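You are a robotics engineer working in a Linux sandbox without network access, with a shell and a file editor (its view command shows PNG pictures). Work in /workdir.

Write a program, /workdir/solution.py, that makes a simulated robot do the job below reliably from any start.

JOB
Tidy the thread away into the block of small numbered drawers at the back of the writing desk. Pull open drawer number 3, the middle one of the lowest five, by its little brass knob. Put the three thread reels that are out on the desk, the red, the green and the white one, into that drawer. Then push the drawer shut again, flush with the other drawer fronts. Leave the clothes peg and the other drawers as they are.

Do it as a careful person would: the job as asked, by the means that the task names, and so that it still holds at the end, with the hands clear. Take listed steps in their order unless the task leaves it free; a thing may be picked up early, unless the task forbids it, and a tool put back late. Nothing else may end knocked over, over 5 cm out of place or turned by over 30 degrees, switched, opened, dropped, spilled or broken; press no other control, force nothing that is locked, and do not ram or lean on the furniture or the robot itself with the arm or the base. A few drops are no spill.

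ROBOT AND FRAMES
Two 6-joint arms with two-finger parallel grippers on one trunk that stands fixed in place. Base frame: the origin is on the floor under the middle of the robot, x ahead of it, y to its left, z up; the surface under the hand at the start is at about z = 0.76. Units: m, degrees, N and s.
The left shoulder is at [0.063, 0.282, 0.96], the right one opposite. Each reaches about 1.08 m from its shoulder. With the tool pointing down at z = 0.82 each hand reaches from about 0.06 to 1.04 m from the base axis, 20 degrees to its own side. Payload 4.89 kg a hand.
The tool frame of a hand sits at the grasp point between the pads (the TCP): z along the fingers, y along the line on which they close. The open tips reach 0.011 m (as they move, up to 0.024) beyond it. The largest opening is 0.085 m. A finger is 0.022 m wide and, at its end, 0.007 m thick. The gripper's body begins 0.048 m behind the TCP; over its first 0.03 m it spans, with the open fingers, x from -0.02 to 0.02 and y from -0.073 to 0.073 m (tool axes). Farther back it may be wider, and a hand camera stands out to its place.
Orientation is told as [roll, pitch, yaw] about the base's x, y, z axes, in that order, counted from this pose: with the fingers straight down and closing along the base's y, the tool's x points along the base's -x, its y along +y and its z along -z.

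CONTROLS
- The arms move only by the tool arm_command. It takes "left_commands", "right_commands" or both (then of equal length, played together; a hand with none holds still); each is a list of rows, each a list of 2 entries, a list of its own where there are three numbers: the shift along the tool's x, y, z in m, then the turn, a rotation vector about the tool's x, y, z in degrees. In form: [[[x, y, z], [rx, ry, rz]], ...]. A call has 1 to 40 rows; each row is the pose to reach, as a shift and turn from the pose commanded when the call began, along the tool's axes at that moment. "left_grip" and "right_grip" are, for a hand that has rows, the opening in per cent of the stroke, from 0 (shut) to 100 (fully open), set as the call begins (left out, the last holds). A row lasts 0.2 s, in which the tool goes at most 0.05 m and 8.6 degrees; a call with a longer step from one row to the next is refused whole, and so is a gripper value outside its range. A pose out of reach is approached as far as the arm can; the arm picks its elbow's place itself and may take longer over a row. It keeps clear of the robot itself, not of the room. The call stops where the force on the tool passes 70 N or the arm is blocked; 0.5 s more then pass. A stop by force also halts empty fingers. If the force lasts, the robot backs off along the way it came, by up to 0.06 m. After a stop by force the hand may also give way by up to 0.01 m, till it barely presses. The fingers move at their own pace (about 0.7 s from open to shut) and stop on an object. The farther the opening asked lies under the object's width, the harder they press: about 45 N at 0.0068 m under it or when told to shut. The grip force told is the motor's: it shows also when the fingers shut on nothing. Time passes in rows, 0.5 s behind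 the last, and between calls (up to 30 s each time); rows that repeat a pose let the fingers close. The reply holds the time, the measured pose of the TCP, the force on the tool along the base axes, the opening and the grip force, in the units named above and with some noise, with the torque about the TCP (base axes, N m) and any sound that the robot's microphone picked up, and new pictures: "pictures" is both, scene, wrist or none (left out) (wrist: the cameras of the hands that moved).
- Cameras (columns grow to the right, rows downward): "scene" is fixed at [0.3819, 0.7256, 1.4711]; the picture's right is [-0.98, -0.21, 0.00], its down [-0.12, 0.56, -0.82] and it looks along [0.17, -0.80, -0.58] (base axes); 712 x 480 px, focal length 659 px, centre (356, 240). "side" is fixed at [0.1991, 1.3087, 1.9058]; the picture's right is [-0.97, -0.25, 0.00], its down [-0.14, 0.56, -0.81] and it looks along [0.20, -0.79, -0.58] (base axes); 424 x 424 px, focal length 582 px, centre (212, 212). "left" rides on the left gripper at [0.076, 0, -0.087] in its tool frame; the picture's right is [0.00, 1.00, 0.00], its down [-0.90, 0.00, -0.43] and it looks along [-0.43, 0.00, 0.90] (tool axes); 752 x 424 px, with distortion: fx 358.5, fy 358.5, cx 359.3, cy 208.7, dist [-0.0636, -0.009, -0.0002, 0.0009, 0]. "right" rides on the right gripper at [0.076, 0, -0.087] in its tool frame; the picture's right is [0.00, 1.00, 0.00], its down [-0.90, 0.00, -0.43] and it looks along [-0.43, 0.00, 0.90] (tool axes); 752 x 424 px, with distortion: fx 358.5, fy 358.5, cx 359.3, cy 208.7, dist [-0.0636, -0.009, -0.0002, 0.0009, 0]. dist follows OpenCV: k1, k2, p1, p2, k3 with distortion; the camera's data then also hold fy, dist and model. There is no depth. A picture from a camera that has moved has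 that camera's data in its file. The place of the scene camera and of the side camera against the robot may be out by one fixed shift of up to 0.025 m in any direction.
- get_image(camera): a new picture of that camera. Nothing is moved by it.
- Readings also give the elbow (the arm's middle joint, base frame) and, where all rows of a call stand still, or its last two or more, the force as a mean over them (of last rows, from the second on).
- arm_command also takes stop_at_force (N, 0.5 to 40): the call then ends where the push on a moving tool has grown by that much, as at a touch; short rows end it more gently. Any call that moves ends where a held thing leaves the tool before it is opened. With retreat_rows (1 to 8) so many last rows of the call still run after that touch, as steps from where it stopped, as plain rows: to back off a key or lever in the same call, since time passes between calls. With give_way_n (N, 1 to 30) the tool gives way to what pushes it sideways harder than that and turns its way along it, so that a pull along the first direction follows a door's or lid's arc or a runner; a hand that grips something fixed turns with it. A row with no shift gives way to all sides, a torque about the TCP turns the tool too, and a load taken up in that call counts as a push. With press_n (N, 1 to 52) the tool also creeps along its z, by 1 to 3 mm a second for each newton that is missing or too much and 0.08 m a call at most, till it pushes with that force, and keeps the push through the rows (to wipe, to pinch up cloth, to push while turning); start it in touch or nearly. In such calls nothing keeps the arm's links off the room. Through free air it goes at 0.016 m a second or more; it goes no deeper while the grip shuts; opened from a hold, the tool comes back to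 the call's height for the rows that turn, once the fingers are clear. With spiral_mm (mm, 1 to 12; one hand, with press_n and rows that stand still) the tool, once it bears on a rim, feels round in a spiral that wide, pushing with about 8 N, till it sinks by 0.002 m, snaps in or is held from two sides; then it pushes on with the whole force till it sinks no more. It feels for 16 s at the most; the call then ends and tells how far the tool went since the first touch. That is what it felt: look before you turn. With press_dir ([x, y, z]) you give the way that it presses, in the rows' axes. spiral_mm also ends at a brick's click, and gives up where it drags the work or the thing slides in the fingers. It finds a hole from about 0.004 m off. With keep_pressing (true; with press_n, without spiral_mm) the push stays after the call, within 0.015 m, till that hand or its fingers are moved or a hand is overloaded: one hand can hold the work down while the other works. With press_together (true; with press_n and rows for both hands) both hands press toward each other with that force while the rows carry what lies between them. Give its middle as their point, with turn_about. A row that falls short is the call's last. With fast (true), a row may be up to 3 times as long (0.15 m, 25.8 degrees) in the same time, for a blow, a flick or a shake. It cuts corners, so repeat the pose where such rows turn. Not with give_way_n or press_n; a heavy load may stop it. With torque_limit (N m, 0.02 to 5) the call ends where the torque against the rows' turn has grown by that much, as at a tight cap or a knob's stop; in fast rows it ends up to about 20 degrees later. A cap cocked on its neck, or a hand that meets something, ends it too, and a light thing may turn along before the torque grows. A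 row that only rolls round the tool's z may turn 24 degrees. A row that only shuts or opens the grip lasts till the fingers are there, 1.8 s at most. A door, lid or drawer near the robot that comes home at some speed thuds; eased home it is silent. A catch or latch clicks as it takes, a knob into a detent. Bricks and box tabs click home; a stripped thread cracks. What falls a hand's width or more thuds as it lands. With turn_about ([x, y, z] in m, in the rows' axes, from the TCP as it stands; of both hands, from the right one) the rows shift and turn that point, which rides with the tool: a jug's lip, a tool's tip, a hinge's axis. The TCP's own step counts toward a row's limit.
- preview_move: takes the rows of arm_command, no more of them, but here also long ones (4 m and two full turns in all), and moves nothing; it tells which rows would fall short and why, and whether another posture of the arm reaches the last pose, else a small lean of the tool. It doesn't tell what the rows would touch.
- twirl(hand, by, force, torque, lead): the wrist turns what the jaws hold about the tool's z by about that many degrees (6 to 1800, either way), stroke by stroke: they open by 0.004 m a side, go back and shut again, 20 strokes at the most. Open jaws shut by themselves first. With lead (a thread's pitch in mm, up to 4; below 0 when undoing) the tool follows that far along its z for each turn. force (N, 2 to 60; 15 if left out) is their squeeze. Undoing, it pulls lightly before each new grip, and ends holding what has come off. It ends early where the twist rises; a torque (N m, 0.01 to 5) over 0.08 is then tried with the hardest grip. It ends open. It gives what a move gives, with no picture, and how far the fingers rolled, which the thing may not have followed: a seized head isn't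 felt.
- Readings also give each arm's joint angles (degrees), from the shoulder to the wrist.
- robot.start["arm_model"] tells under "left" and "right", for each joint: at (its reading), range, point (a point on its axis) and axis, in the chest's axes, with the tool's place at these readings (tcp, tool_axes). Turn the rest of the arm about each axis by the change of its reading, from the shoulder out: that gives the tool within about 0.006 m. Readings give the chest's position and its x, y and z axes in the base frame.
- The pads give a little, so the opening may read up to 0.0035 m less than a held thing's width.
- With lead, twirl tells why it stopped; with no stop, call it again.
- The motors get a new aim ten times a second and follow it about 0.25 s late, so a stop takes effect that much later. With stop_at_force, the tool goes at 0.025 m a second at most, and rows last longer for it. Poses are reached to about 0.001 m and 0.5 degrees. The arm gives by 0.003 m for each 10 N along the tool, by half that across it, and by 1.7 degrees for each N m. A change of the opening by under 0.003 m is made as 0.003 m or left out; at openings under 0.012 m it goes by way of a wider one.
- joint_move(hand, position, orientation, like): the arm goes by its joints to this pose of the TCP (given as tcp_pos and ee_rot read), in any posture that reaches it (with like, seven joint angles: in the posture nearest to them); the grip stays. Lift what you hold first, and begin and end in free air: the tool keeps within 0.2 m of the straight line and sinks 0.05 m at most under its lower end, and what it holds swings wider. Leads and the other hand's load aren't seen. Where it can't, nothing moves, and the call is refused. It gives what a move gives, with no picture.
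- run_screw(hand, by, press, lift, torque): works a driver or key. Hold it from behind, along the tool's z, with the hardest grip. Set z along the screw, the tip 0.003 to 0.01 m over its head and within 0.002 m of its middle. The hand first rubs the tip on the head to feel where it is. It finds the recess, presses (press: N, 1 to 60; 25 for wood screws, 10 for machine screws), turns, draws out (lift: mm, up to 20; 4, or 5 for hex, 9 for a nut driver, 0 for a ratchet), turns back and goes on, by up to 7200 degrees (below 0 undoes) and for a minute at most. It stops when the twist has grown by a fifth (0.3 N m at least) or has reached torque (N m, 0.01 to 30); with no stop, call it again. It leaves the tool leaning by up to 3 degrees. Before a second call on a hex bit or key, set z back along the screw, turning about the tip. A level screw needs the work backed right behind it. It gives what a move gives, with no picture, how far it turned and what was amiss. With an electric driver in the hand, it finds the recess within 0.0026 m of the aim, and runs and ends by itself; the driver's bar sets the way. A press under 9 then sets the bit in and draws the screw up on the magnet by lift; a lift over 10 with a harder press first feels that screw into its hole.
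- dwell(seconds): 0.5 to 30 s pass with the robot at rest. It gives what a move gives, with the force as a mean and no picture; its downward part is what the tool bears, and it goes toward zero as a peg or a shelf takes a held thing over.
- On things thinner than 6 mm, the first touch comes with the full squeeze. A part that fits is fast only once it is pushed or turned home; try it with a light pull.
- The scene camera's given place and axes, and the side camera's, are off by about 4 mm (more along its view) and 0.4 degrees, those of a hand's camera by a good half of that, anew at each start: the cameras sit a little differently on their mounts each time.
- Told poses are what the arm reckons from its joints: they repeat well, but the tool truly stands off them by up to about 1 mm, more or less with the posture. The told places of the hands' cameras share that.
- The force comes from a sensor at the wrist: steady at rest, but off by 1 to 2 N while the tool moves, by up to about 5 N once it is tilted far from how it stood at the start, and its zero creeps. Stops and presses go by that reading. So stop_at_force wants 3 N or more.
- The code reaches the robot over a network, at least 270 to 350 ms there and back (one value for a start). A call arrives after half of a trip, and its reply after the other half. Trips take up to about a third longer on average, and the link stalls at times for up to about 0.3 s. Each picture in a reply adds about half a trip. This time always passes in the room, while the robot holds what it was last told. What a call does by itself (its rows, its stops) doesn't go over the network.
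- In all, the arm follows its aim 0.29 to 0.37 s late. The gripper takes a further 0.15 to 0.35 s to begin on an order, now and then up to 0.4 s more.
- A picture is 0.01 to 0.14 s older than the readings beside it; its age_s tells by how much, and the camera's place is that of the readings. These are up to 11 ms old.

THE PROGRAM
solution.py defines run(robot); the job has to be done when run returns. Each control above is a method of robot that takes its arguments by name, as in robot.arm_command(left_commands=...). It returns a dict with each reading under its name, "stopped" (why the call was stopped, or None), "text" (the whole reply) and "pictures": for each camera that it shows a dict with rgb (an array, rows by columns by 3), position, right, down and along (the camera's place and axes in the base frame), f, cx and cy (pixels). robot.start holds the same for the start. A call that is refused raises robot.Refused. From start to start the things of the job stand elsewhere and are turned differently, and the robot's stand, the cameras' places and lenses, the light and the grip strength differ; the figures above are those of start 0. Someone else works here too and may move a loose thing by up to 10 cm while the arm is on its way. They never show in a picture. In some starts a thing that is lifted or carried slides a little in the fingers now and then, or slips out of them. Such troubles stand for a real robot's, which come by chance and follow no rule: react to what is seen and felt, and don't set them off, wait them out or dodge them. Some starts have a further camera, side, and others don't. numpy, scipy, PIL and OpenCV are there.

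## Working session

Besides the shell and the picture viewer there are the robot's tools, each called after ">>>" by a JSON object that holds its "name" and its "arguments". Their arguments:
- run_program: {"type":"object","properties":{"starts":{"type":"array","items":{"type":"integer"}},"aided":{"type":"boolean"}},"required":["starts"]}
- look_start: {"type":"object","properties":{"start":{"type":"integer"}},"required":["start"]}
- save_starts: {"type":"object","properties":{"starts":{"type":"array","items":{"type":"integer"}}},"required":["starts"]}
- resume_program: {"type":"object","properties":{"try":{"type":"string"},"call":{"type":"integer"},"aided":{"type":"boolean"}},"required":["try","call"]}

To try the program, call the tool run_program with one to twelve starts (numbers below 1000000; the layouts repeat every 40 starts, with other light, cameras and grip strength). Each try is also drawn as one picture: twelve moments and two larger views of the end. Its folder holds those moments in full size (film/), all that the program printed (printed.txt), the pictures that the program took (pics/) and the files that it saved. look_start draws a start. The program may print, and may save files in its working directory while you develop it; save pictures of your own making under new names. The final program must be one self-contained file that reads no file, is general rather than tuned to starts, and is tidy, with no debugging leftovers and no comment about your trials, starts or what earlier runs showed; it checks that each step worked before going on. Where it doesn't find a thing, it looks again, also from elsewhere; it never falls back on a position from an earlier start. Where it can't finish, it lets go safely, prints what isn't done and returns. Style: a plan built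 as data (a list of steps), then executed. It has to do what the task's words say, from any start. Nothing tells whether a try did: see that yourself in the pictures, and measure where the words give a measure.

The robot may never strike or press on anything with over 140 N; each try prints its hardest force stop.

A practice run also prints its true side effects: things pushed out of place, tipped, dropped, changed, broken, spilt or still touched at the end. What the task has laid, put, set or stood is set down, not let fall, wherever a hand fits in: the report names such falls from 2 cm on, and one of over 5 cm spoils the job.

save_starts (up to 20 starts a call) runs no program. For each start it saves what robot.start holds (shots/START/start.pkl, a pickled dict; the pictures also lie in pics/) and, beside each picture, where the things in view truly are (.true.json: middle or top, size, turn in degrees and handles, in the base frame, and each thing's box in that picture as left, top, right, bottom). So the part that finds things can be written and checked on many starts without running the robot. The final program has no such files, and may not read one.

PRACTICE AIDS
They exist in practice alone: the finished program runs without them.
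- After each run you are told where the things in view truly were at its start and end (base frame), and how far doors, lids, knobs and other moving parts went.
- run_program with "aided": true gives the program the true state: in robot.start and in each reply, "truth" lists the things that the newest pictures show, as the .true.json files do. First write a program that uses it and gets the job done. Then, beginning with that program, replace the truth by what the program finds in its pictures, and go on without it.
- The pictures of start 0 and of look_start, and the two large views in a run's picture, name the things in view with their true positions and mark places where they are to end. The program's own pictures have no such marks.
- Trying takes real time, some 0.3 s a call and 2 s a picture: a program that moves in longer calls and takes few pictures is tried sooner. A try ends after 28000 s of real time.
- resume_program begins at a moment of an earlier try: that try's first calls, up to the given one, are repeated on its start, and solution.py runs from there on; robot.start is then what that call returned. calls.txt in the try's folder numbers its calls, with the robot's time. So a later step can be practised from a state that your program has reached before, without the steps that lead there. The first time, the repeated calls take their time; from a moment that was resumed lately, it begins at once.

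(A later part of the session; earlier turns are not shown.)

```bash
cd /workdir && cat dev/p2.py
```

```text
# ---------------------------------------------------------------- shapes

REEL_RADIUS, REEL_LENGTH, THREAD_RADIUS, FLANGE = 0.016, 0.042, 0.013, 0.003
FRONT_HALF_WIDTH, FRONT_THICKNESS, FRONT_TOP = 0.088, 0.020, 0.873
KNOB_Z, KNOB_LENGTH, KNOB_RADIUS = 0.81, 0.025, 0.012
FLOOR_Z, RIM_Z, INNER_HALF_WIDTH, TRAVEL = 0.783, 0.859, 0.068, 0.133
BLOCK = ((0.0, -0.455, DESK_Z), (0.3, 0.455, 1.15))
KNOBS = [(knob - [KNOB_LENGTH, KNOB_RADIUS, KNOB_RADIUS], knob + [0, KNOB_RADIUS, KNOB_RADIUS])
         for knob in np.delete(LABELS, OUR_LABEL, 0) + (KNOB_Z - LABEL_Z) * EZ]
FAN = (((-0.11, -0.76, 0.885), (0.15, -0.48, 1.17)), ((-0.11, -0.74, DESK_Z), (0.15, -0.5, 0.885)))
FULL_OPENING = 0.0853
CAMERA = np.array([0.076, 0.0, -0.087])


@dataclass
class Pose:
    position: np.ndarray
    axes: np.ndarray

    def moved(self, shift):
        return Pose(self.position + shift, self.axes)

    def backed(self, distance):
        return self.moved(-distance * self.axes[:, 2])

    def carry(self, points):
        return self.position + points @ self.axes.T

    def steps_to(self, goal, shift, degrees):
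        """Poses on the straight way to the goal, no farther apart than the shift and the turn."""
        spin = Rotation.from_matrix(self.axes.T @ goal.axes).as_rotvec(degrees=True)
        way = goal.position - self.position
        count = 1 + int(max(np.linalg.norm(way) / shift, np.linalg.norm(spin) / degrees))
        return [Pose(self.position + way * share, self.axes @ turn(spin, share))
                for share in np.arange(1, count + 1) / count]


@dataclass(eq=False)
class Reel:
    centre: np.ndarray
    axis: np.ndarray
    shown: float = 1.0

    @property
    def upright(self):
        return abs(self.axis[2]) > 0.7

    def among(self, reels):
        return [reel for reel in reels if np.linalg.norm(reel.centre - self.centre) < 0.025]

    def extent(self, direction):
        """How far the reel reaches from its centre along a unit vector."""
        along = min(abs(self.axis @ direction), 1)
        return along * REEL_LENGTH / 2 + np.sqrt(1 - along ** 2) * REEL_RADIUS

    def distance(self, points):
        offset = points - self.centre
        along = offset @ self.axis
        out = np.linalg.norm(offset - along[:, None] * self.axis, axis=1) - REEL_RADIUS
        over = abs(along) - REEL_LENGTH / 2
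        return np.hypot(out.clip(0), over.clip(0)) + np.maximum(out, over).clip(None, 0)


def hand_axes(tilt, yaw=0.0):
    """Fingers down and closing along y, then tilted to point ahead, then turned about z."""
    return turn(EZ, yaw) @ turn(EY, -tilt) @ np.diag([-1.0, 1.0, -1.0])


def corners(low, high):
    return np.array(list(product(*zip(low, high))))


def circles(centres, axes, radius, count=20):
    """Points on circles round the given centres and axes."""
    first = np.cross(axes, np.where(abs(axes[..., 2:]) > 0.7, EX, EZ))
    first /= np.linalg.norm(first, axis=-1, keepdims=True)
    angle = np.linspace(0, 2 * np.pi, count, endpoint=False)[:, None]
    return centres[..., None, :] + radius * (np.cos(angle) * first[..., None, :]
                                             + np.sin(angle) * np.cross(axes, first)[..., None, :])


def tip_reach(opening):
    """How far the finger tips stand out beyond the TCP: they swing on 57 mm links."""
    return np.sqrt(0.057 ** 2 - (opening / 2 - 0.0064) ** 2) - 0.033


def hand_parts(opening):
    """The gripper's convex parts in the tool frame, each as the eight corners of a prism."""
    def prism(x, upper, lower):
        return np.array([[a, y, z] for a in x for *span, z in (upper, lower) for y in span])

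    gap, tip = opening / 2, tip_reach(opening)
    finger = [
        prism((-0.011, 0.011), (gap, gap + 0.007, tip - 0.038), (gap, gap + 0.007, tip)),
        prism((-0.008, 0.008), (gap, gap + 0.013, tip - 0.038), (gap, gap + 0.013, tip - 0.006)),
        prism((-0.014, 0.014), (gap, gap + 0.026, tip - 0.044), (gap, gap + 0.013, tip - 0.038)),
        prism((-0.014, 0.014), (0.035, 0.067, tip - 0.1), (gap, gap + 0.031, tip - 0.047)),
        prism((-0.02, 0.02), (0.0, 0.038, -0.082), (gap, gap + 0.013, tip - 0.047)),
    ]
    body = [corners((-0.02, -0.038, -0.102), (0.02, 0.038, -0.048)),
            corners((-0.055, -0.017, -0.119), (-0.03, 0.017, -0.081)),
            corners((0.04, -0.022, -0.115), (0.099, 0.022, -0.082))]
    return finger + [part * [1, -1, 1] for part in finger] + body


# ---------------------------------------------------------------- finding the reels

class Survey:
    """A picture laid out on the desk top, as far as nothing hides the desk in it."""

    CELL = 0.001
    LEVEL = DESK_Z + REEL_LENGTH / 2
    CORNER = np.array([DESK_X[0] - 0.07, DESK_Y[0] - 0.07])
    SHAPE = (500, 1370)
    WINDOW = 60
    DARK_WOOD = np.float32([26, 14, 10])  # added to all colours, so that black counts as wood

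    def __init__(self, view, blockers):
        self.view = view
        rows, columns = np.indices(self.SHAPE)
        pixels = view.project(self.place(np.stack([rows, columns], -1), self.LEVEL))
        seen = np.zeros(self.SHAPE, np.uint8)
        self.paint(seen, self.cells(corners((DESK_X[0], DESK_Y[0], DESK_Z), (0.3, DESK_Y[1], DESK_Z))), 1)
        hidden = np.zeros(view.rgb.shape[:2], np.uint8)
        for points in blockers:
            points = np.linspace(points[:, None], points[None], 12).reshape(-1, 3)
            sight = (points - view.position) @ view.axes
            points = points[sight[:, 2] > 0.3 * np.linalg.norm(sight, axis=1)]
            if len(points):
                self.paint(hidden, view.project(points), 1)
        hidden = cv2.dilate(hidden, np.ones((13, 13)))
        self.seen = (seen > 0) & view.holds(pixels) & (sample(hidden, pixels) == 0)
        colour = np.log(sample(view.rgb, pixels).astype(np.float32) + self.DARK_WOOD)
        red, green, blue = np.moveaxis(colour, -1, 0)
        self.tint = np.dstack([green - red, 0.7 * (blue - green), 0.4 * green])

    def place(self, cells, z):
        return np.concatenate([self.CORNER + cells * self.CELL,
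                               np.full(cells.shape[:-1] + (1,), z)], -1)

    def cells(self, points):
        """Where points show on the layout, as column and row."""
        eye = self.view.position
        scale = (self.LEVEL - eye[2]) / (points[..., 2:] - eye[2])
        return ((eye[:2] + (points - eye)[..., :2] * scale - self.CORNER) / self.CELL)[..., ::-1]

    @staticmethod
    def paint(image, outline, value):
        hull = cv2.convexHull(np.round(outline * 16).astype(np.int32, order="C"))
        cv2.fillConvexPoly(image, hull, value, shift=4)

    def shows(self, points):
        columns, rows = np.round(self.cells(points)).astype(int).T
        return self.seen[rows.clip(0, self.SHAPE[0] - 1), columns.clip(0, self.SHAPE[1] - 1)]

    def share_shown(self, reel, margin=0.0):
        """How much of a reel's outline is in sight; none counts when it is seen too flatly."""
        ends = reel.centre + np.outer((-0.5, 0.5), REEL_LENGTH * reel.axis)
        sight = self.view.position - reel.centre
        rims = circles(ends, reel.axis, REEL_RADIUS + margin).reshape(-1, 3)
        return self.shows(rims).mean() * (sight[2] > 0.55 * np.linalg.norm(sight))

    def pale_spots(self):
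        """Cells of things that are paler or greener than the wood round them."""
        if not self.seen.any():
            return self.seen
        pale = self.tint[..., 0]
        small = np.where(self.seen, pale, np.median(pale[self.seen]))[::3, ::3]
        wood = cv2.medianBlur(((small + 1.5) * 120).clip(0, 255).astype(np.uint8), 41)
        wood = cv2.resize(wood, self.SHAPE[::-1]) / 120 - 1.5
        return self.seen & (cv2.GaussianBlur(pale, (0, 0), 1.0) - wood > 0.14)

    def fit(self, contrast, origin, centres, axes):
        """Of several poses, the one in which a reel explains most of the picture's contrast."""
        usable = contrast.any(-1)
        axes = axes * np.where(((self.view.position - centres) * axes).sum(-1) < 0, -1, 1)[:, None]
        end, inner = REEL_LENGTH / 2, REEL_LENGTH / 2 - FLANGE
        outlines = [np.concatenate([self.cells(circles(centres + h * axes, axes, radius - 0.0005))
                                    for h in heights], 1) - origin
                    for radius, heights in ((REEL_RADIUS, (-end, -inner)),
                                            (THREAD_RADIUS, (-inner, inner)),
                                            (REEL_RADIUS, (inner, end)))]
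        gains, drawings = [], np.zeros((len(centres),) + contrast.shape[:2], np.uint8)
        for drawing, far, thread, near in zip(drawings, *outlines):
            gain = 0.0
            for part, outline in enumerate((far, thread, near), 1):
                self.paint(drawing, outline, part)
            drawing *= usable
            for part in (1, 2, 3):
                mask = (drawing == part).view(np.uint8)
                pale, blue, bright, _ = cv2.mean(contrast, mask)
                strength = pale ** 2 + blue ** 2 + bright ** 2
                gain += cv2.countNonZero(mask) * strength * (1 if part == 2 else np.sign(pale))
            gains.append(gain)
        best = int(np.argmax(gains))
        return gains[best], best, drawings[best]

    def search(self, contrast, origin, cell, upright):
        """The best fitting upright or lying reel near a cell, by ever finer trials."""
        height = DESK_Z + (REEL_LENGTH / 2 if upright else REEL_RADIUS)
        best = np.append(cell, 0.0)
        for step, count, angle in ((4, 5, 18), (2, 2, 8), (1, 1, 4), (1, 1, 3), (0.4, 1, 1.5)):
            ramp = np.arange(-count, count + 1)
            trials = best + list(product(ramp * step, ramp * step, [0] if upright else ramp * angle))
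            heading = np.radians(trials[:, 2:])
            axes = np.tile(EZ, (len(trials), 1)) if upright else (np.cos(heading) * EX
                                                                  + np.sin(heading) * EY)
            centres = self.place(trials[:, :2], height)
            gain, index, drawing = self.fit(contrast, origin, centres, axes)
            best = trials[index]
        return gain, Reel(centres[index], axes[index]), drawing

    def outlined(self, window, drawing, usable):
        """The share of a drawn reel's outline along which the picture has a sharp edge."""
        shape = cv2.GaussianBlur((drawing > 0).astype(np.float32), (0, 0), 1.2)
        border = (abs(shape - 0.5) < 0.2) & (cv2.erode(usable.view(np.uint8), np.ones((5, 5))) > 0)
        if np.count_nonzero(border) < 60:
            return 0.0
        inward = np.dstack(np.gradient(shape))[border]
        inward /= np.linalg.norm(inward, axis=1, keepdims=True) + 1e-6
        across = np.argwhere(border) + np.arange(-3, 4)[:, None, None] * inward
        tints = sample(self.tint[window], across[..., ::-1])
        return np.mean(np.linalg.norm(tints[2:] - tints[:-2], axis=-1).max(0) > 0.12)

    def find(self):
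        """The reels in view, and the places of whatever else lies on the desk."""
        spots = self.pale_spots()
        open_spots, unexplained, reels = spots.copy(), self.seen.copy(), []
        for _ in range(10):
            amount = cv2.boxFilter(open_spots.astype(np.float32), -1, (41, 41), normalize=False)
            amount = cv2.blur(amount, (15, 15))
            cell = np.array(np.unravel_index(amount.argmax(), self.SHAPE))
            if amount.max() < 70:
                break
            low = np.maximum(cell - self.WINDOW, 0)
            window = tuple(slice(a, b + self.WINDOW) for a, b in zip(low, cell))
            usable = unexplained[window]
            contrast = self.tint[window] - np.median(self.tint[window][usable], 0)
            contrast[..., 2] = contrast[..., 2].clip(0)
            contrast *= usable[..., None]
            strength = np.linalg.norm(contrast, axis=-1, keepdims=True)
            contrast *= np.minimum(1, 0.4 / (strength + 1e-6))
            fits = [self.search(contrast, low[::-1], cell, upright) for upright in (True, False)]
            gain, reel, drawing = max(fits, key=lambda fit: fit[0])
            area = max(np.count_nonzero(drawing), 500)
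            filled = np.count_nonzero(strength[drawing > 0] > 0.14) / area
            outlined = self.outlined(window, drawing, usable)
            reel.shown = self.share_shown(reel)
            if (gain > 0.064 * area and filled > 0.8 and outlined > 0.82
                    and reel.shown > 0.5 and reel.centre[0] < -0.01):
                reels.append(reel)
                unexplained[window] &= cv2.dilate(drawing, np.ones((5, 5), np.uint8)) == 0
                open_spots &= unexplained
            else:
                open_spots[tuple(slice(max(c - 22, 0), c + 23) for c in cell)] = False
        rest = cv2.erode((spots & unexplained).view(np.uint8), np.ones((3, 3), np.uint8))
        return reels, self.place(np.argwhere(rest)[::20], DESK_Z)


class Inside:
    """A picture from above of the inside of the open drawer."""

    STEP = 0.0005
    FRONT = FRONT_THICKNESS - TRAVEL
    XS, YS = np.arange(FRONT - 0.01, 0.06, STEP)[:, None], np.arange(-0.08, 0.08, STEP)[None]

    def __init__(self, view):
        self.view = view

    def light(self, z):
        """The brightness on a level, and from which x on the front does not hide that level."""
        pixels = self.view.project(self.XS[..., None] * EX + self.YS[..., None] * EY + z * EZ)
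        x, _, height = self.view.position
        hidden = self.FRONT + (self.FRONT - x) * (FRONT_TOP - z) / (height - FRONT_TOP) + 0.003
        return sample(self.view.rgb.astype(np.float32).sum(-1), pixels), hidden

    def standing_reels(self):
        """Their tops are discs with a sharp border to darker ground."""
        light, hidden = self.light(FLOOR_Z + REEL_LENGTH)
        slope = np.dstack(np.gradient(cv2.GaussianBlur(np.sqrt(light + 5), (0, 0), 2.0)))
        slope /= cv2.dilate(np.linalg.norm(slope, axis=-1), np.ones((5, 5)))[..., None] + 0.07
        total, count = np.zeros_like(light), np.zeros_like(light)
        for way in circles(np.zeros(3), EZ, 1.0, 48)[:, :2]:
            edge, inner = (np.roll(-slope @ way, -np.round(way * r / self.STEP).astype(int), (0, 1))
                           for r in (REEL_RADIUS - 0.0003, REEL_RADIUS - 0.005))
            shown = self.XS + way[0] * REEL_RADIUS > hidden
            total += shown * (edge - inner.clip(0))
            count += shown
        score = total / np.maximum(count, 24)
        score *= (self.XS > self.FRONT + REEL_RADIUS - 0.003) & (self.XS < -0.005)
        score *= abs(self.YS) < INNER_HALF_WIDTH - REEL_RADIUS + 0.005
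        reels = []
        while score.max() > 0.45:
            row, column = np.unravel_index(score.argmax(), score.shape)
            x, y = self.XS[row, 0], self.YS[0, column]
            reels.append(Reel(np.array([x, y, FLOOR_Z + REEL_LENGTH / 2]), EZ))
            score[np.hypot(self.XS - x, self.YS - y) < 1.8 * REEL_RADIUS] = 0
        return reels

    def newcomer(self, earlier):
        """A lying reel in the place where this picture differs from the earlier one, or None."""
        level = FLOOR_Z + 1.5 * REEL_RADIUS
        (now, hidden), (then, _) = self.light(level), earlier.light(level)
        now, then = (np.log(cv2.GaussianBlur(light, (0, 0), 3.0) + 10) for light in (now, then))
        within = (self.XS > hidden + 0.002) & (abs(self.YS) < INNER_HALF_WIDTH)
        now -= np.median((now - then)[within])
        play = np.ones((9, 9))
        change = np.maximum(now - cv2.dilate(then, play), cv2.erode(then, play) - now) * within
        rows, columns = np.nonzero(change > 0.25)
        if len(rows) * self.STEP ** 2 < 0.1 * 2 * REEL_RADIUS * REEL_LENGTH:
            return None
        cells = np.array([self.XS[rows, 0], self.YS[0, columns]])
        return Reel(np.append(np.median(cells, 1), FLOOR_Z + REEL_RADIUS),
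                    np.append(np.linalg.eigh(np.cov(cells))[1][:, 1], 0))


def measure_seat(view, pose, load):
    """How far a reel held by its top has slid down and swung: its thread's two borders tell."""
    hue = np.diff(np.log(cv2.GaussianBlur(view.rgb.astype(np.float32), (0, 0), 1.5) + 10))
    up, half = -np.sign(load.axis[2]) * load.axis, REEL_LENGTH / 2 - FLANGE
    angle = np.radians(np.arange(-45, 46, 5))[:, None]
    trials = []
    for slid, swung in product(np.arange(-0.014, 0.022, 0.001), range(-30, 50, 2)):
        top, axis = load.centre + (half - slid) * up, turn(EY, swung) @ up
        arc = np.cos(angle) * np.cross(axis, EY) + np.sin(angle) * EY
        borders = view.project(pose.carry(np.array([top + REEL_RADIUS * arc,
                                                    top - 2 * half * axis + THREAD_RADIUS * arc])))
        upper, lower = (sample(hue, borders + [0, 3]) - sample(hue, borders - [0, 3])).mean(1)
        trials.append((-upper @ lower, slid, swung))
    contrast, slid, swung = max(trials)
    return (slid, swung) if contrast > 0.03 else (0.0, 90)
```

```bash
cd /workdir && cat dev/p3.py
```

```text
# ---------------------------------------------------------------- room for the arms

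@cache
def hand_points(opening):
    """Points all over the gripper's surface, in the tool frame."""
    points = [circles(np.outer(np.arange(-0.102, -0.2, -0.012), EZ), EZ, 0.039).reshape(-1, 3)]
    for part in hand_parts(opening):
        box = part.reshape(2, 2, 2, 3)
        counts = [2 + int(np.linalg.norm(np.diff(box, axis=i), axis=-1).max() / 0.009)
                  for i in range(3)]
        weights = [np.linspace([1, 0], [0, 1], count) for count in counts]
        shell = np.ones(counts, bool)
        shell[1:-1, 1:-1, 1:-1] = False
        points.append(np.einsum("ai,bj,ck,ijkd->abcd", *weights, box)[shell])
    return np.vstack(points)


def drawer_boxes(pulled):
    """The knob, front, sides and floor of drawer 3 when it is pulled out so far."""
    inner = FRONT_THICKNESS - pulled
    return [((-pulled - KNOB_LENGTH, -KNOB_RADIUS, KNOB_Z - KNOB_RADIUS),
             (-pulled, KNOB_RADIUS, KNOB_Z + KNOB_RADIUS)),
            ((-pulled, -FRONT_HALF_WIDTH, DESK_Z), (inner, FRONT_HALF_WIDTH, FRONT_TOP)),
            ((inner, INNER_HALF_WIDTH, DESK_Z), (0.03, INNER_HALF_WIDTH + 0.008, RIM_Z)),
            ((inner, -INNER_HALF_WIDTH - 0.008, DESK_Z), (0.03, -INNER_HALF_WIDTH, RIM_Z)),
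            ((inner, -INNER_HALF_WIDTH, DESK_Z), (0.03, INNER_HALF_WIDTH, FLOOR_Z - 0.01))]


class Room:
    """What is known of the desk and of the things on it."""

    def __init__(self):
        self.desk = np.zeros(3)
        self.pulled = 0.0
        self.reels = []
        self.contents = []
        self.clutter = np.zeros((0, 3))

    @property
    def is_open(self):
        return bool(self.pulled > TRAVEL - 0.004)

    def to_desk(self, position, axes):
        back = turn(EZ, -self.desk[2])
        return Pose(back @ (np.array(position) - [self.desk[0], self.desk[1], 0]), back @ axes)

    def distance(self, points, *more_boxes):
        """From each point to the nearest thing; the desk top counts as a little lower than it is."""
        boxes = [BLOCK, *FAN, *KNOBS, *drawer_boxes(self.pulled), *more_boxes]
        low, high = points.min(0) - 0.1, points.max(0) + 0.1
        gaps = [points[:, 2] - DESK_Z + 0.01]
        gaps += [np.linalg.norm(points - points.clip(a, b), axis=1) for a, b in boxes
                 if np.all(a < high) and np.all(b > low)]
        gaps += [reel.distance(points) for reel in self.reels + self.contents * self.is_open]
        return np.min(gaps, 0)

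    @contextmanager
    def without(self, reel):
        """Leave a reel out of the obstacles while its handling is planned."""
        reels, self.reels = self.reels, [other for other in self.reels if other is not reel]
        try:
            yield
        finally:
            self.reels = reels


# ---------------------------------------------------------------- moving the arms

PARKED = {"left": Pose(np.array([-0.3, 0.33, 1.1]), hand_axes(0)),
          "right": Pose(np.array([-0.3, -0.64, 1.12]), hand_axes(0))}


class Trouble(Exception):
    """Something did not go as intended."""


class Blocked(Trouble):
    """A reel could not be set down where it was meant to stand."""


class Hopeless(Exception):
    """Trying again would not help."""


class Arm:
    """One arm with its gripper and camera."""

    def __init__(self, robot, hand, room):
        self.robot, self.hand, self.room = robot, hand, room
        self.side = 1 if hand == "left" else -1
        self.reply = robot.start
        self.mount = np.zeros(6)
        self.aim = self.measured()
        self.hub = np.add(robot.start["chest position"], robot.start["arm_model"][hand]["point"][0])
        other = PARKED["right" if hand == "left" else "left"].position
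        self.other_arm = (other - [0.25, 0.1, 0.05], other + [0.08, 0.1, 0.35])
        self.way_out = None

    def reading(self, name):
        return np.array(self.reply[f"{self.hand}_{name}"])

    def measured(self):
        rotation = Rotation.from_euler("xyz", self.reading("ee_rot"), degrees=True)
        return Pose(self.reading("tcp_pos"), rotation.as_matrix() @ hand_axes(0))

    @property
    def pose(self):
        measured = self.measured()
        return self.room.to_desk(measured.position, measured.axes)

    @property
    def opening(self):
        return float(self.reading("opening"))

    def links(self, pose):
        """Points along the wrist and the forearm with the tool at a pose; None if out of reach."""
        hub = self.room.to_desk(self.hub, np.eye(3)).position
        tool = pose.axes[:, 2]
        wrist = pose.position - 0.242 * tool
        x, y, _ = wrist - hub
        if np.hypot(x, y) < 0.27:
            return None
        heading = np.arctan2(y, x) + self.side * np.arcsin(0.1333 / np.hypot(x, y))
        ahead, across, _ = turn(EZ, np.degrees(heading)).T
        knuckle = np.cross(tool, across)
        if np.linalg.norm(knuckle) < 0.5:
            return None
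        knuckle /= np.linalg.norm(knuckle)
        bend = wrist - 0.1 * knuckle
        forearm_end = bend + self.side * 0.1333 * across
        out, up = (forearm_end - hub) @ ahead, forearm_end[2] - hub[2]
        span = np.hypot(out, up)
        if not 0.17 < span < 0.81 or out < 0.1 or knuckle @ pose.axes[:, 0] > 0.85:
            return None
        rise = np.arctan2(up, out) + np.arccos((0.425 ** 2 + span ** 2 - 0.392 ** 2) / (0.85 * span))
        elbow = hub + 0.425 * (np.cos(rise) * ahead + np.sin(rise) * EZ)
        return np.vstack([np.linspace(wrist - 0.02 * tool, wrist + 0.02 * tool, 2),
                          np.linspace(wrist, bend - 0.025 * knuckle, 5),
                          np.linspace(bend, forearm_end + self.side * 0.025 * across, 6),
                          np.linspace(forearm_end, elbow, 10)])

    def clearance(self, poses, opening, load=None, floor=0.0):
        """The least room round the arm, the hand and its load at these poses; -1 out of reach."""
        points = hand_points(round(opening, 3))
        if load is not None:
            rings = load.centre + np.linspace(-0.5, 0.5, 4)[:, None] * REEL_LENGTH * load.axis
            points = np.vstack([points, rings, *circles(rings, load.axis, REEL_RADIUS)])
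        least = np.inf
        for pose in poses:
            links = self.links(pose)
            if links is None:
                return -1.0
            least = min(least, self.room.distance(links, self.other_arm).min() - 0.055,
                        self.room.distance(pose.carry(points), self.other_arm).min())
            if least <= floor:
                break
        return least

    @staticmethod
    def ways(start, goal, laden):
        """Ways to the goal, the plainest first. A load stays low over the desk as long as it can."""
        back = (start.position - goal.position) * [1, 1, 0]
        rise = goal.position[2] - start.position[2]
        if laden and rise > 0.02:
            for standoff in (0.14, 0.17, 0.2, 0.23):
                top = goal.moved(back * standoff / max(np.linalg.norm(back), standoff))
                top = top.moved(min(-0.11 - top.position[0], 0) * EX)
                yield [Pose(top.position - rise * EZ, start.axes), top, goal]
        for x, height in product((0.0, -0.14, -0.24), (0.0, 0.885, 0.955, 1.05)):
            ends = [p.moved(max(height - p.position[2], 0) * EZ) for p in (start, goal)]
            yield [ends[0], *(p.moved(min(x - p.position[0], 0) * EX) for p in ends), ends[1], goal]
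        for end, height in product((start, goal), (0.04, 0.08)):
            upright = Pose(end.position + height * EZ, hand_axes(0))
            yield [start.moved(height * EZ), upright, goal.moved(height * EZ), goal]

    def route(self, start, goal, opening, load=None):
        """Poses that lead to the goal through free air, or None."""
        needed = max(0.002, min(0.006, 0.6 * self.clearance([start, goal], opening, load)))
        for way in self.ways(start, goal, load is not None):
            way = [b for a, b in pairwise([start] + way) if b is goal or not (
                np.allclose(a.position, b.position) and np.allclose(a.axes, b.axes))]
            steps = (p for a, b in pairwise([start] + way) for p in a.steps_to(b, 0.015, 6))
            if self.clearance(steps, opening, load, floor=needed) > needed:
                return way
        return None

    def move(self, poses, step=0.04, opening=None, rest=1, **options):
        """Go straight through the poses, a step to each row; returns why it stopped, if it did."""
        start = self.room.to_desk(self.aim.position, self.aim.axes)
        path = [p for a, b in pairwise([start] + poses) for p in a.steps_to(b, step, 7.5)]
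        path += [(path or [start])[-1]] * rest
        if opening is not None:
            options[f"{self.hand}_grip"] = float(np.clip(100 * opening / FULL_OPENING, 0, 100))
        for first in range(0, len(path), 40):
            rows = [[(start.axes.T @ (p.position - start.position)).tolist(),
                     Rotation.from_matrix(start.axes.T @ p.axes).as_rotvec(degrees=True).tolist()]
                    for p in path[first:first + 40]]
            self.reply = self.robot.arm_command(**{f"{self.hand}_commands": rows}, **options)
            if self.reply["stopped"]:
                self.aim = self.measured()
                return self.reply["stopped"]
            self.follow(*rows[-1])
            start = self.room.to_desk(self.aim.position, self.aim.axes)
        return None

    def follow(self, shift, spin):
        """Keep track of the commanded pose, drawing it a little toward the measured one."""
        aim = Pose(self.aim.carry(np.array(shift)), self.aim.axes @ turn(spin, 1.0))
        measured = self.measured()
        off = measured.position - aim.position
        twist = Rotation.from_matrix(aim.axes.T @ measured.axes).as_rotvec(degrees=True)
        share = 0.3 if np.linalg.norm(off) < 0.012 and np.linalg.norm(twist) < 6 else 1.0
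        self.aim = Pose(aim.position + share * off, aim.axes @ turn(twist, share))

    def go(self, goal, opening=None, load=None):
        """Travel to a pose in free air, pausing at the corners so as not to cut them."""
        narrow, wide = sorted([self.opening, opening or self.opening])
        way = self.route(self.pose, goal, wide, load)
        if way is None and narrow < wide:
            self.grip(narrow)
            self.go(goal)
            self.grip(opening)
            return
        if way is None:
            raise Trouble(f"the {self.hand} hand has no free way")
        self.way_out = None
        way = [pose for corner in way[:-1] for pose in (corner, corner)] + [goal]
        stopped = self.move(way, 0.04 if load is None else 0.03, opening)
        if load is not None:
            self.check_hold()
        if stopped or np.linalg.norm(self.pose.position - goal.position) > 0.01:
            raise Trouble(f"the {self.hand} hand did not arrive: {stopped}")
        self.way_out = goal

    def back_out(self):
        """Return straight to the pose in free air from which the hand went to work."""
        if self.way_out is not None:
            self.move([self.way_out], 0.015)

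    def check_hold(self):
        if self.opening < 0.024:
            raise Trouble("the reel slipped out of the fingers")

    def grip(self, opening):
        self.move([], opening=opening, rest=6)

    def picture(self):
        return self.robot.get_image(camera=self.hand)["pictures"][self.hand]

    def view(self):
        return View(self.picture(), self.room.desk, self.mount)
```

```bash
cd /workdir && cat dev/p4.py
```

```text
# ---------------------------------------------------------------- the job

REELS = 3
WHOLE = 0.92
GRIP_DEPTH, RELEASE, HOVER, OVER_DRAWER = 0.02, 0.007, 0.055, 0.09
ENTRY_Z = RIM_Z + 0.072
FRONT_VIEW = Pose(np.array([-0.2, 0.0, 0.99]), hand_axes(8))
INSIDE_VIEW = Pose(np.array([-0.093, 0.0, 1.0]), hand_axes(0))
KNOB_GRIP = Pose(np.array([-0.025, 0.0, KNOB_Z + 0.01]), hand_axes(40))
# Places to look over the desk from: the hand's x, y and z, and its tilt.
SEARCH_VIEWS = [(-0.32, -0.2, 1.13, 8), (-0.11, -0.17, 0.97, 0), (-0.3, 0.15, 1.1, 5),
                (-0.11, 0.17, 0.97, 0), (-0.34, -0.1, 1.0, 0), (-0.32, -0.42, 1.1, 5),
                (-0.18, -0.33, 1.0, 5), (-0.3, -0.6, 1.03, 5)]
# Places in the drawer: the depth behind its front, y, the hand's tilt ahead and its lean sideways.
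CORNER_BERTHS = [(0.025, 0.044, 0, 20), (0.025, -0.044, 0, -20)]
OTHER_BERTHS = [(depth, side, tilt, np.interp(side, (-0.04, -0.01, 0.01, 0.04), (-20, 0, 0, 20)))
                for tilt, depths in ((0, (0.024, 0.028)), (14, np.arange(0.04, 0.056, 0.002)))
                for depth in depths for side in np.arange(-0.044, 0.045, 0.002)]


@dataclass
class Style:
    """A way to take a reel: the hand's tilts, and its yaws counted from a lying reel's axis."""
    tilts: tuple
    yaws: tuple = (0, 20, -20, 40, -40, 60, -60, 80, -80)
    erects: bool = False


@dataclass
class Grasp:
    """The hand's pose and opening at a reel, and the reel as it then sits in the tool frame."""
    pose: Pose
    opening: float
    width: float
    load: Reel


ERECT = Style((45, -45), (0,), erects=True)
STOWING_STYLES = [Style((0,), (0,)), Style((14,), (0,))]
UPRIGHT_STYLES = [Style((0, 14, 28, 42)), Style((55,))]
LYING_STYLES = [ERECT, Style((0, 14, -14, 28), (0,)), Style((0, 20, -20, 40, -40, 55), (90,)),
                Style((30, 45, 60), (20, -20, 70, -70))]


def in_drawers_way(place, margin=0.0):
    return place[0] > -0.215 - margin and abs(place[1]) < 0.145 + margin


class Job:
    def __init__(self, robot):
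        self.robot = robot
        self.room = Room()
        self.arms = {hand: Arm(robot, hand, self.room) for hand in ("left", "right")}
        self.left, self.right = self.arms.values()
        self.pictures = [(hand, robot.start["pictures"][hand]) for hand in self.arms]
        self.working = None
        self.load = None
        self.taken_at = None
        self.stowed = 0
        self.inside = None
        self.drawer_ready = False
        self.failed_berths = []
        self.regrips = 0
        self.vain_searches = 0
        self.troubled = False

    def use(self, arm):
        """Park the other arm, so that this one has the desk to itself."""
        if self.working is not arm:
            idle = self.right if arm is self.left else self.left
            idle.go(PARKED[idle.hand])
            self.working = arm
        return arm

    # ------------------------------------------------------------ looking

    @property
    def missing(self):
        return len(self.room.reels) + self.stowed < REELS

    def place_desk(self, desk):
        """Fit the desk and the cameras to all pictures so far; true if both ends were in view."""
        sightings = [(hand, picture, measure_labels(View(picture, desk, self.arms[hand].mount), 0.02))
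                     for hand, picture in self.pictures]
        sightings = [sighting for sighting in sightings if sighting[2]]
        self.room.desk, mounts = fit_desk(sightings, desk)
        for hand, arm in self.arms.items():
            arm.mount = mounts[hand]
        return {index % 5 for *_, labels in sightings for index in labels} == set(range(5))

    def look(self, arm):
        """Take a picture and bring the list of reels on the desk up to date with what it shows whole."""
        room = self.room
        knob, *drawer = drawer_boxes(room.pulled)
        boxes = [*FAN, *KNOBS[:4], knob, *(drawer if room.pulled > 0.01 else [])]
        fingers = [arm.pose.carry(part) for part in hand_parts(arm.opening)[:10]]
        survey = Survey(arm.view(), fingers + [corners(*box) for box in boxes])
        found, clutter = survey.find()
        whole = [reel for reel in found if reel.shown > WHOLE]
        unseen = [old for old in room.reels if not old.among(whole)
                  and (old.among(found) or survey.share_shown(old, 0.01) < WHOLE)]
        room.reels = whole + unseen[:max(REELS - self.stowed - len(whole), 0)]
        room.clutter = np.vstack([clutter, room.clutter[~survey.shows(room.clutter)]])
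        return survey, found

    def lookouts(self, arm, reel, opening):
        """Poses from which the camera looks down on a reel, those with the clearest sight first."""
        def hindrance(pose):
            line = np.linspace(pose.carry(CAMERA), reel.centre, 12)[:9]
            return -min(self.room.distance(line).min(), 0.045)

        poses = [Pose(reel.centre, hand_axes(tilt, yaw)).backed(distance)
                 for tilt, distance in ((0, 0.1), (14, 0.12), (28, 0.14)) for yaw in (0, 40, -40)]
        with self.room.without(reel):
            poses.sort(key=hindrance)
        return [pose for pose in poses if arm.clearance([pose], opening) > 0.012]

    def inspect(self, arm, reel, opening, first=()):
        """The reel as it is seen from close by, from more sides if need be; None if it is gone."""
        sightings = []
        for count, pose in enumerate([*first, *self.lookouts(arm, reel, opening)][:3]):
            arm.go(pose, opening)
            survey, found = self.look(arm)
            sightings += reel.among(found)
            if (sightings[-1].shown if sightings else count * survey.share_shown(reel)) > WHOLE:
                break
        best = max(sightings, key=lambda sighting: sighting.shown, default=None)
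        self.room.reels = [other for other in self.room.reels if not other.among([reel])]
        self.room.reels += [best] if best else []
        return best

    def find_reels(self, at_least=0):
        """Look over the desk from one place after another till all reels are accounted for."""
        for count, (*place, tilt) in enumerate(SEARCH_VIEWS):
            if count >= at_least and not self.missing:
                return
            pose = Pose(np.array(place), hand_axes(tilt))
            arm = self.left if place[1] > -0.3 and self.left.links(pose) is not None else self.right
            if self.use(arm).clearance([pose], FULL_OPENING) > 0.01:
                arm.go(pose, FULL_OPENING)
                for glimpse in self.look(arm)[1]:
                    if self.missing and not glimpse.among(self.room.reels):
                        self.inspect(arm, glimpse, FULL_OPENING)

    def look_at_front(self):
        """Look at the desk before the drawer and read from its label how far it stands out."""
        self.use(self.left).go(FRONT_VIEW, FULL_OPENING)
        view = self.look(self.left)[0].view
        white = whiteness(view.rgb)
        for pulled in sorted(np.linspace(0, TRAVEL, 15), key=lambda x: abs(x - self.room.pulled)):
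            pixel = measure_label(view, white, LABELS[OUR_LABEL] - pulled * EX, 0.01)
            if pixel is not None:
                self.room.pulled = float(np.clip(-view.on_level(pixel, LABEL_Z)[0, 0], 0, TRAVEL))
                return
        raise Trouble("the label of drawer 3 is not to be seen")

    def look_inside(self, placed=None):
        """Bring the drawer's contents up to date, with a reel just placed or one that fell in."""
        self.use(self.left).go(INSIDE_VIEW, FULL_OPENING)
        room, earlier, self.inside = self.room, self.inside, Inside(self.left.view())
        newcomer = self.inside.newcomer(earlier) if earlier and self.missing else None
        if placed and (newcomer is None or placed.among([newcomer])):
            newcomer = placed
        if newcomer:
            room.contents.append(newcomer)
            self.stowed += 1
        standing = self.inside.standing_reels()
        unseen = [old for old in room.contents if not old.among(standing)]
        room.contents = standing + unseen[:max(len(room.contents) - len(standing), 0)]

    # ------------------------------------------------------------ handling reels

    def plan_grasp(self, arm, reel, style, least=0.004):
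        """A roomy grasp in this style, else the roomiest with the least room that will do, or None."""
        if reel.upright:
            spot, cover = reel.centre + (REEL_LENGTH - GRIP_DEPTH) / 2 * EZ, GRIP_DEPTH / 2
            yaws = style.yaws
        else:
            spot, cover = reel.centre, 0.007
            heading = np.degrees(np.arctan2(reel.axis[1], reel.axis[0]))
            yaws = sorted(((heading + yaw + flip) % 360 - 180 for yaw in style.yaws
                           for flip in (0, 180)), key=abs)
        best, most = None, least
        for play, tilt, yaw in product((0.026, 0.012), style.tilts, yaws):
            axes = hand_axes(tilt, yaw)
            along = abs(axes[:, 1] @ reel.axis)
            width, axis = ((REEL_LENGTH, EY) if along > 0.7
                           else (2 * REEL_RADIUS, reel.axis @ axes * [1, 0, 1]))
            pose = Pose(spot, axes).backed(tip_reach(width) - cover)
            load = Reel((reel.centre - pose.position) @ axes, axis / np.linalg.norm(axis))
            grasp = Grasp(pose, play + 2 * reel.extent(axes[:, 1]), width, load)
            way = [pose, pose.backed(0.02), pose.backed(HOVER), pose.backed(HOVER).moved(0.08 * EZ)]
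            with self.room.without(reel):
                room = arm.clearance(way, grasp.opening)
            if room > 0.009:
                return grasp
            if room > most:
                best, most = grasp, room
        return best

    def take(self, arm, reel, style):
        """Look at the reel afresh from close by, then grip and lift it."""
        def plan():
            planned = self.plan_grasp(arm, reel, style, least=0.002)
            if planned is None:
                raise Trouble("there is no room to take the reel")
            return planned

        self.use(arm)
        grasp, upright = plan(), reel.upright
        steep = grasp.pose.axes[2, 2] < -0.95
        reel = self.inspect(arm, reel, grasp.opening, [grasp.pose.backed(HOVER)] if steep else [])
        if reel is None or reel.upright != upright:
            raise Trouble("the reel is no longer where it was")
        grasp = plan()
        arm.go(grasp.pose.backed(HOVER), grasp.opening)
        self.room.reels.remove(reel)
        if arm.move([grasp.pose], 0.005, stop_at_force=6):
            raise Trouble("the fingers met something on the way down")
        arm.grip(0.0)
        if abs(arm.opening - grasp.width) > 0.006:
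            raise Trouble("the fingers did not shut on the reel")
        self.load, self.taken_at = grasp.load, grasp.pose
        arm.back_out()
        arm.check_hold()

    def check_seat(self, arm):
        """See that an upright reel still sits in the fingers as it was taken."""
        slid, swung = measure_seat(arm.view(), arm.pose, self.load)
        if (abs(slid) > 0.0085 or abs(swung) > 12) and self.regrips < 3:
            self.regrips += 1
            self.load.centre += max(slid, 0) * EZ
            raise Trouble("the reel has slid in the fingers")

    def set_down(self, arm, pose, up, height, slack):
        """Lower the load till it touches, at most the slack above the pose; let go and draw back."""
        arm.go(pose.moved(height * up), load=self.load)
        touched = (arm.move([pose.moved(0.015 * up)], 0.005, rest=0, stop_at_force=5)
                   or arm.move([pose.moved(-0.05 * up)], 0.0012, stop_at_force=4))
        arm.check_hold()
        if not touched or (arm.pose.position - pose.position) @ up > slack:
            raise Blocked("the reel did not come to rest where it should")
        arm.grip(arm.opening + RELEASE)
        self.load = None
        arm.move([arm.pose.moved(0.025 * up)], 0.003, rest=0)
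        arm.back_out()

    def free_spots(self, near):
        """Empty places on the desk out of the drawer's way, the nearest first."""
        taken = np.vstack([self.room.clutter] + [reel.centre for reel in self.room.reels])
        spots = [np.array([x, y, DESK_Z]) for x in np.arange(-0.22, -0.12, 0.03)
                 for y in np.arange(-0.36, 0.34, 0.03)]
        return [spot for spot in sorted(spots, key=lambda spot: np.linalg.norm(spot - near))
                if not in_drawers_way(spot, 0.03)
                and np.all(np.linalg.norm((taken - spot)[:, :2], axis=1) > 0.07)]

    def plan_rest(self, arm, here, load, erect):
        """A pose in reach from here that has the load on a free spot, handy for the left hand.

        To erect the load, the hand swings a quarter turn. None if there is no such pose.
        """
        closing = here.axes[:, 1]
        level = turn(np.cross(EZ, closing), np.degrees(np.arcsin(closing[2]))) @ here.axes
        heading = -np.degrees(np.arctan2(closing[0], closing[1]))
        level = turn(EZ, -heading) @ level
        if erect:
            level = turn(EY, np.copysign(90, level[0, 2])) @ level
        yaws = sorted(range(-120, 121, 30), key=lambda yaw: abs(yaw - heading / 2))
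        height, opening = load.extent(level[2]), 2 * load.extent(EY) + RELEASE
        for spot, yaw in product(self.free_spots(here.position), yaws):
            axes = turn(EZ, yaw) @ level
            reel = Reel(spot + height * EZ, axes @ load.axis)
            pose = Pose(reel.centre - axes @ load.centre, axes)
            way = [pose.moved(rise * EZ) for rise in (0, HOVER, HOVER + 0.08)]
            if (abs(reel.axis[1]) < 0.6 and arm.clearance(way, opening, load) > 0.008
                    and all(self.plan_grasp(self.left, reel, style, 0.009)
                            for style in (STOWING_STYLES if reel.upright else [ERECT]))
                    and arm.route(here, way[1], opening, load)):
                return pose
        return None

    def put_on_desk(self, arm, erect=False):
        """Set the load down on a free spot or, failing that, where it was taken."""
        load, pose = self.load, self.plan_rest(arm, arm.pose, self.load, erect) or self.taken_at
        self.set_down(arm, pose, EZ, HOVER, slack=0.04)
        self.room.reels.append(Reel(pose.carry(load.centre), pose.axes @ load.axis))

    def way_to_shift(self, reel):
        """The best arm and style to take a reel and bring it to a free spot, or None."""
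        styles = UPRIGHT_STYLES if reel.upright else LYING_STYLES
        with self.room.without(reel):
            for style, arm in product(styles, self.arms.values()):
                grasp = self.plan_grasp(arm, reel, style)
                if grasp and self.plan_rest(arm, grasp.pose.backed(HOVER), grasp.load, style.erects):
                    return arm, style
        return None

    def shift(self, reels):
        """Move the first of these reels that a hand can get at to a free spot; false if none."""
        for reel in reels:
            if way := self.way_to_shift(reel):
                arm, style = way
                self.take(arm, reel, style)
                self.put_on_desk(arm, style.erects)
                return True
        return False

    def berth(self, depth, side, tilt, lean, load=None):
        """The room at a place in the drawer, the hand's pose there and the way up from it."""
        axes = hand_axes(tilt)
        if load is None:
            below = tip_reach(2 * REEL_RADIUS) - GRIP_DEPTH / 2
            load = Reel(below * EZ - (REEL_LENGTH - GRIP_DEPTH) / 2 * axes[2], axes[2])
        axes, up = turn(EX, lean) @ axes, turn(EX, lean) @ EZ
        foot = np.array([FRONT_THICKNESS - self.room.pulled + depth, side,
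                         FLOOR_Z + REEL_RADIUS * abs(up[1])])
        pose = Pose(foot + REEL_LENGTH / 2 * up - axes @ load.centre, axes)
        way = [pose.moved(d * up) for d in (0, 0.015, 0.035, 0.06, OVER_DRAWER)]
        return self.left.clearance(way, 0.031 + RELEASE, load, floor=-0.015), pose, up

    def choose_berth(self):
        """A front corner or else the roomiest place left; one that failed before counts as tighter."""
        def room_at(place):
            failures = sum(np.hypot(place[0] - old[0], place[1] - old[1]) < 0.015
                           for old in self.failed_berths)
            return self.berth(*place)[0] - 0.005 * failures

        for corner in CORNER_BERTHS:
            if room_at(corner) > 0.002:
                return corner
        return max(CORNER_BERTHS + OTHER_BERTHS, key=room_at)

    def stow(self, reel, place):
        """Stand a reel at a place in the drawer; if places fail, it may rest higher on what is there."""
        arm, (depth, side, tilt, _) = self.left, place
        self.take(arm, reel, Style((tilt,)))
        _, pose, up = self.berth(*place, self.load)
        self.check_seat(arm)
        arm.go(Pose(np.array([pose.position[0], 0.0, ENTRY_Z]), hand_axes(tilt)), load=self.load)
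        self.check_seat(arm)
        try:
            self.set_down(arm, pose, up, OVER_DRAWER, 0.018 if len(self.failed_berths) < 2 else 0.038)
        except Blocked:
            self.check_seat(arm)
            self.failed_berths.append(place)
            raise
        self.regrips = 0
        self.look_inside(Reel(np.array([Inside.FRONT + depth, side, FLOOR_Z + REEL_LENGTH / 2]), EZ))

    # ------------------------------------------------------------ handling the drawer

    def slide_drawer(self, target):
        """Take the knob, slide the drawer gently to its stop at the target and let go."""
        arm, room = self.use(self.left), self.room
        self.drawer_ready = False
        grasp = KNOB_GRIP.moved(-room.pulled * EX)
        arm.go(grasp.backed(0.05), 0.045)
        if arm.move([grasp], 0.005, stop_at_force=6):
            raise Trouble("the fingers met something before the knob")
        arm.grip(0.0)
        if not 0.016 < arm.opening < 0.028:
            raise Trouble("the fingers did not shut on the knob")
        start, way = arm.pose.position[0] + room.pulled, np.sign(TRAVEL / 2 - target) * EX
        end = KNOB_GRIP.moved(-target * EX)
        if abs(room.pulled - target) < 0.01 or not arm.move([end.moved(-0.008 * way)], 0.007):
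            arm.move([end.moved(0.012 * way)], 0.001, stop_at_force=7)
        room.pulled = float(np.clip(start - arm.pose.position[0], 0, TRAVEL))
        arm.way_out = arm.pose.backed(0.05)
        arm.grip(0.045)
        arm.back_out()

    def hindering(self):
        """The reels that the drawer would push on its way out, or shut off from both hands."""
        room, pulled = self.room, self.room.pulled
        room.pulled = TRAVEL
        reels = [r for r in room.reels if in_drawers_way(r.centre) or not self.way_to_shift(r)]
        room.pulled = pulled
        return sorted(reels, key=lambda reel: reel.centre[0])

    # ------------------------------------------------------------ the steps of the plan

    def draw_back(self):
        for arm in self.arms.values():
            arm.move([arm.pose.moved(min(0.42 - arm.pose.position[0], 0) * EX)])
        return True

    def find_block(self):
        """Look along the block till both its ends are seen, which tells the middle drawer."""
        for side in (0.08, 0.25, -0.15):
            desk = guess_desk([picture for _, picture in self.pictures])
            if desk is None:
                self.left.move([Pose(self.left.pose.position, hand_axes(35, -150 * side))])
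            else:
                self.room.desk = desk
                self.use(self.left).go(Pose(np.array([-0.27, side, 1.08]), hand_axes(30)))
            self.pictures.append(("left", self.left.picture()))
            desk = guess_desk([picture for _, picture in self.pictures])
            if desk is not None and self.place_desk(desk):
                return True
        return False

    def measure_block(self):
        """Close views from both sides fix the drawer's place and the camera's on the hand."""
        for side, yaw in ((0.1, -35), (-0.1, 35)):
            self.use(self.left).go(Pose(np.array([-0.16, side, 0.97]), hand_axes(35, yaw)))
            self.pictures.append(("left", self.left.picture()))
        return self.place_desk(self.room.desk)

    def open_drawer(self):
        """Move a reel that is in the drawer's way or, with none left, pull the drawer to its stop."""
        if not self.room.is_open:
            self.find_reels()
            if not self.hindering():
                self.look_at_front()
            if self.shift(self.hindering()):
                return False
            if any(in_drawers_way(reel.centre, -0.035) for reel in self.room.reels):
                self.room.reels = []
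                raise Trouble("neither hand can get at a reel in the drawer's way")
            self.slide_drawer(TRAVEL)
        self.look_at_front()
        self.drawer_ready = self.room.is_open
        if self.drawer_ready:
            self.look_inside()
        return self.drawer_ready

    def stow_reels(self):
        """Stow one reel, or bring one where it can be taken; done when none is left on the desk."""
        if not (self.drawer_ready or self.open_drawer()):
            return False
        self.find_reels(at_least=self.stowed >= REELS)
        reels = sorted(self.room.reels, key=lambda reel: reel.centre[0])
        if not reels:
            if not self.missing:
                return True
            self.vain_searches += 1
            raise (Trouble if self.vain_searches < 3 else Hopeless)("a reel is not to be found")
        self.use(self.left)
        place = self.choose_berth()
        ready = [r for r in reels if r.upright and self.plan_grasp(self.left, r, Style(place[2:3]))]
        if ready:
            self.stow(ready[0], place)
        elif not self.shift(reels):
            print("Pushing the drawer in for a moment to get at a reel.")
            self.slide_drawer(0.0)
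            self.room.reels = []
        return False

    def shut_drawer(self):
        self.slide_drawer(0.0)
        self.look_at_front()
        return self.room.pulled < 0.002

    def withdraw(self):
        self.use(self.left).go(PARKED["left"])
        return True

    def recover(self):
        """After trouble, get the working hand free and empty: what it holds goes back on the desk."""
        arm, self.drawer_ready = self.working, False
        if arm is not None:
            arm.move([], rest=4)
            if arm.opening < 0.02:
                self.load = None
            if self.load is None and arm.opening > 0.005 and arm.reading("finger_force") > 5:
                arm.grip(arm.opening + 2 * RELEASE)
            arm.back_out()
            if self.load is not None:
                self.put_on_desk(arm)
        self.troubled = False

    def wind_up(self):
        """Leave the unfinished job tidy, with the drawer shut and the hands clear."""
        return (self.room.pulled < 0.002 or self.shut_drawer()) and self.withdraw()


# Each step is repeated till it reports that its aim is met, at most so many times.
PLAN = [
    ("draw the hands back", Job.draw_back, 1),
    ("find the block of drawers", Job.find_block, 2),
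    ("measure where drawer 3 is", Job.measure_block, 2),
    ("clear the way and pull drawer 3 open", Job.open_drawer, 15),
    ("put the three reels into the drawer", Job.stow_reels, 30),
    ("push the drawer shut", Job.shut_drawer, 4),
    ("take the hands clear", Job.withdraw, 2),
]


def carry_out(job, step, attempts):
    for _ in range(attempts):
        try:
            if job.troubled:
                job.recover()
            if step(job):
                return True
        except (Trouble, job.robot.Refused) as trouble:
            print(f"Trouble: {trouble}.")
            job.troubled = True
        except Hopeless as reason:
            print(f"Giving up: {reason}.")
            break
    return False


def run(robot):
    job = Job(robot)
    for number, (name, step, attempts) in enumerate(PLAN):
        if not carry_out(job, step, attempts):
            if job.working:
                carry_out(job, Job.wind_up, 3)
            print("Not done: " + "; ".join(name for name, *_ in PLAN[number:]) + ".")
            return
        print(f"Done: {name}.")
```

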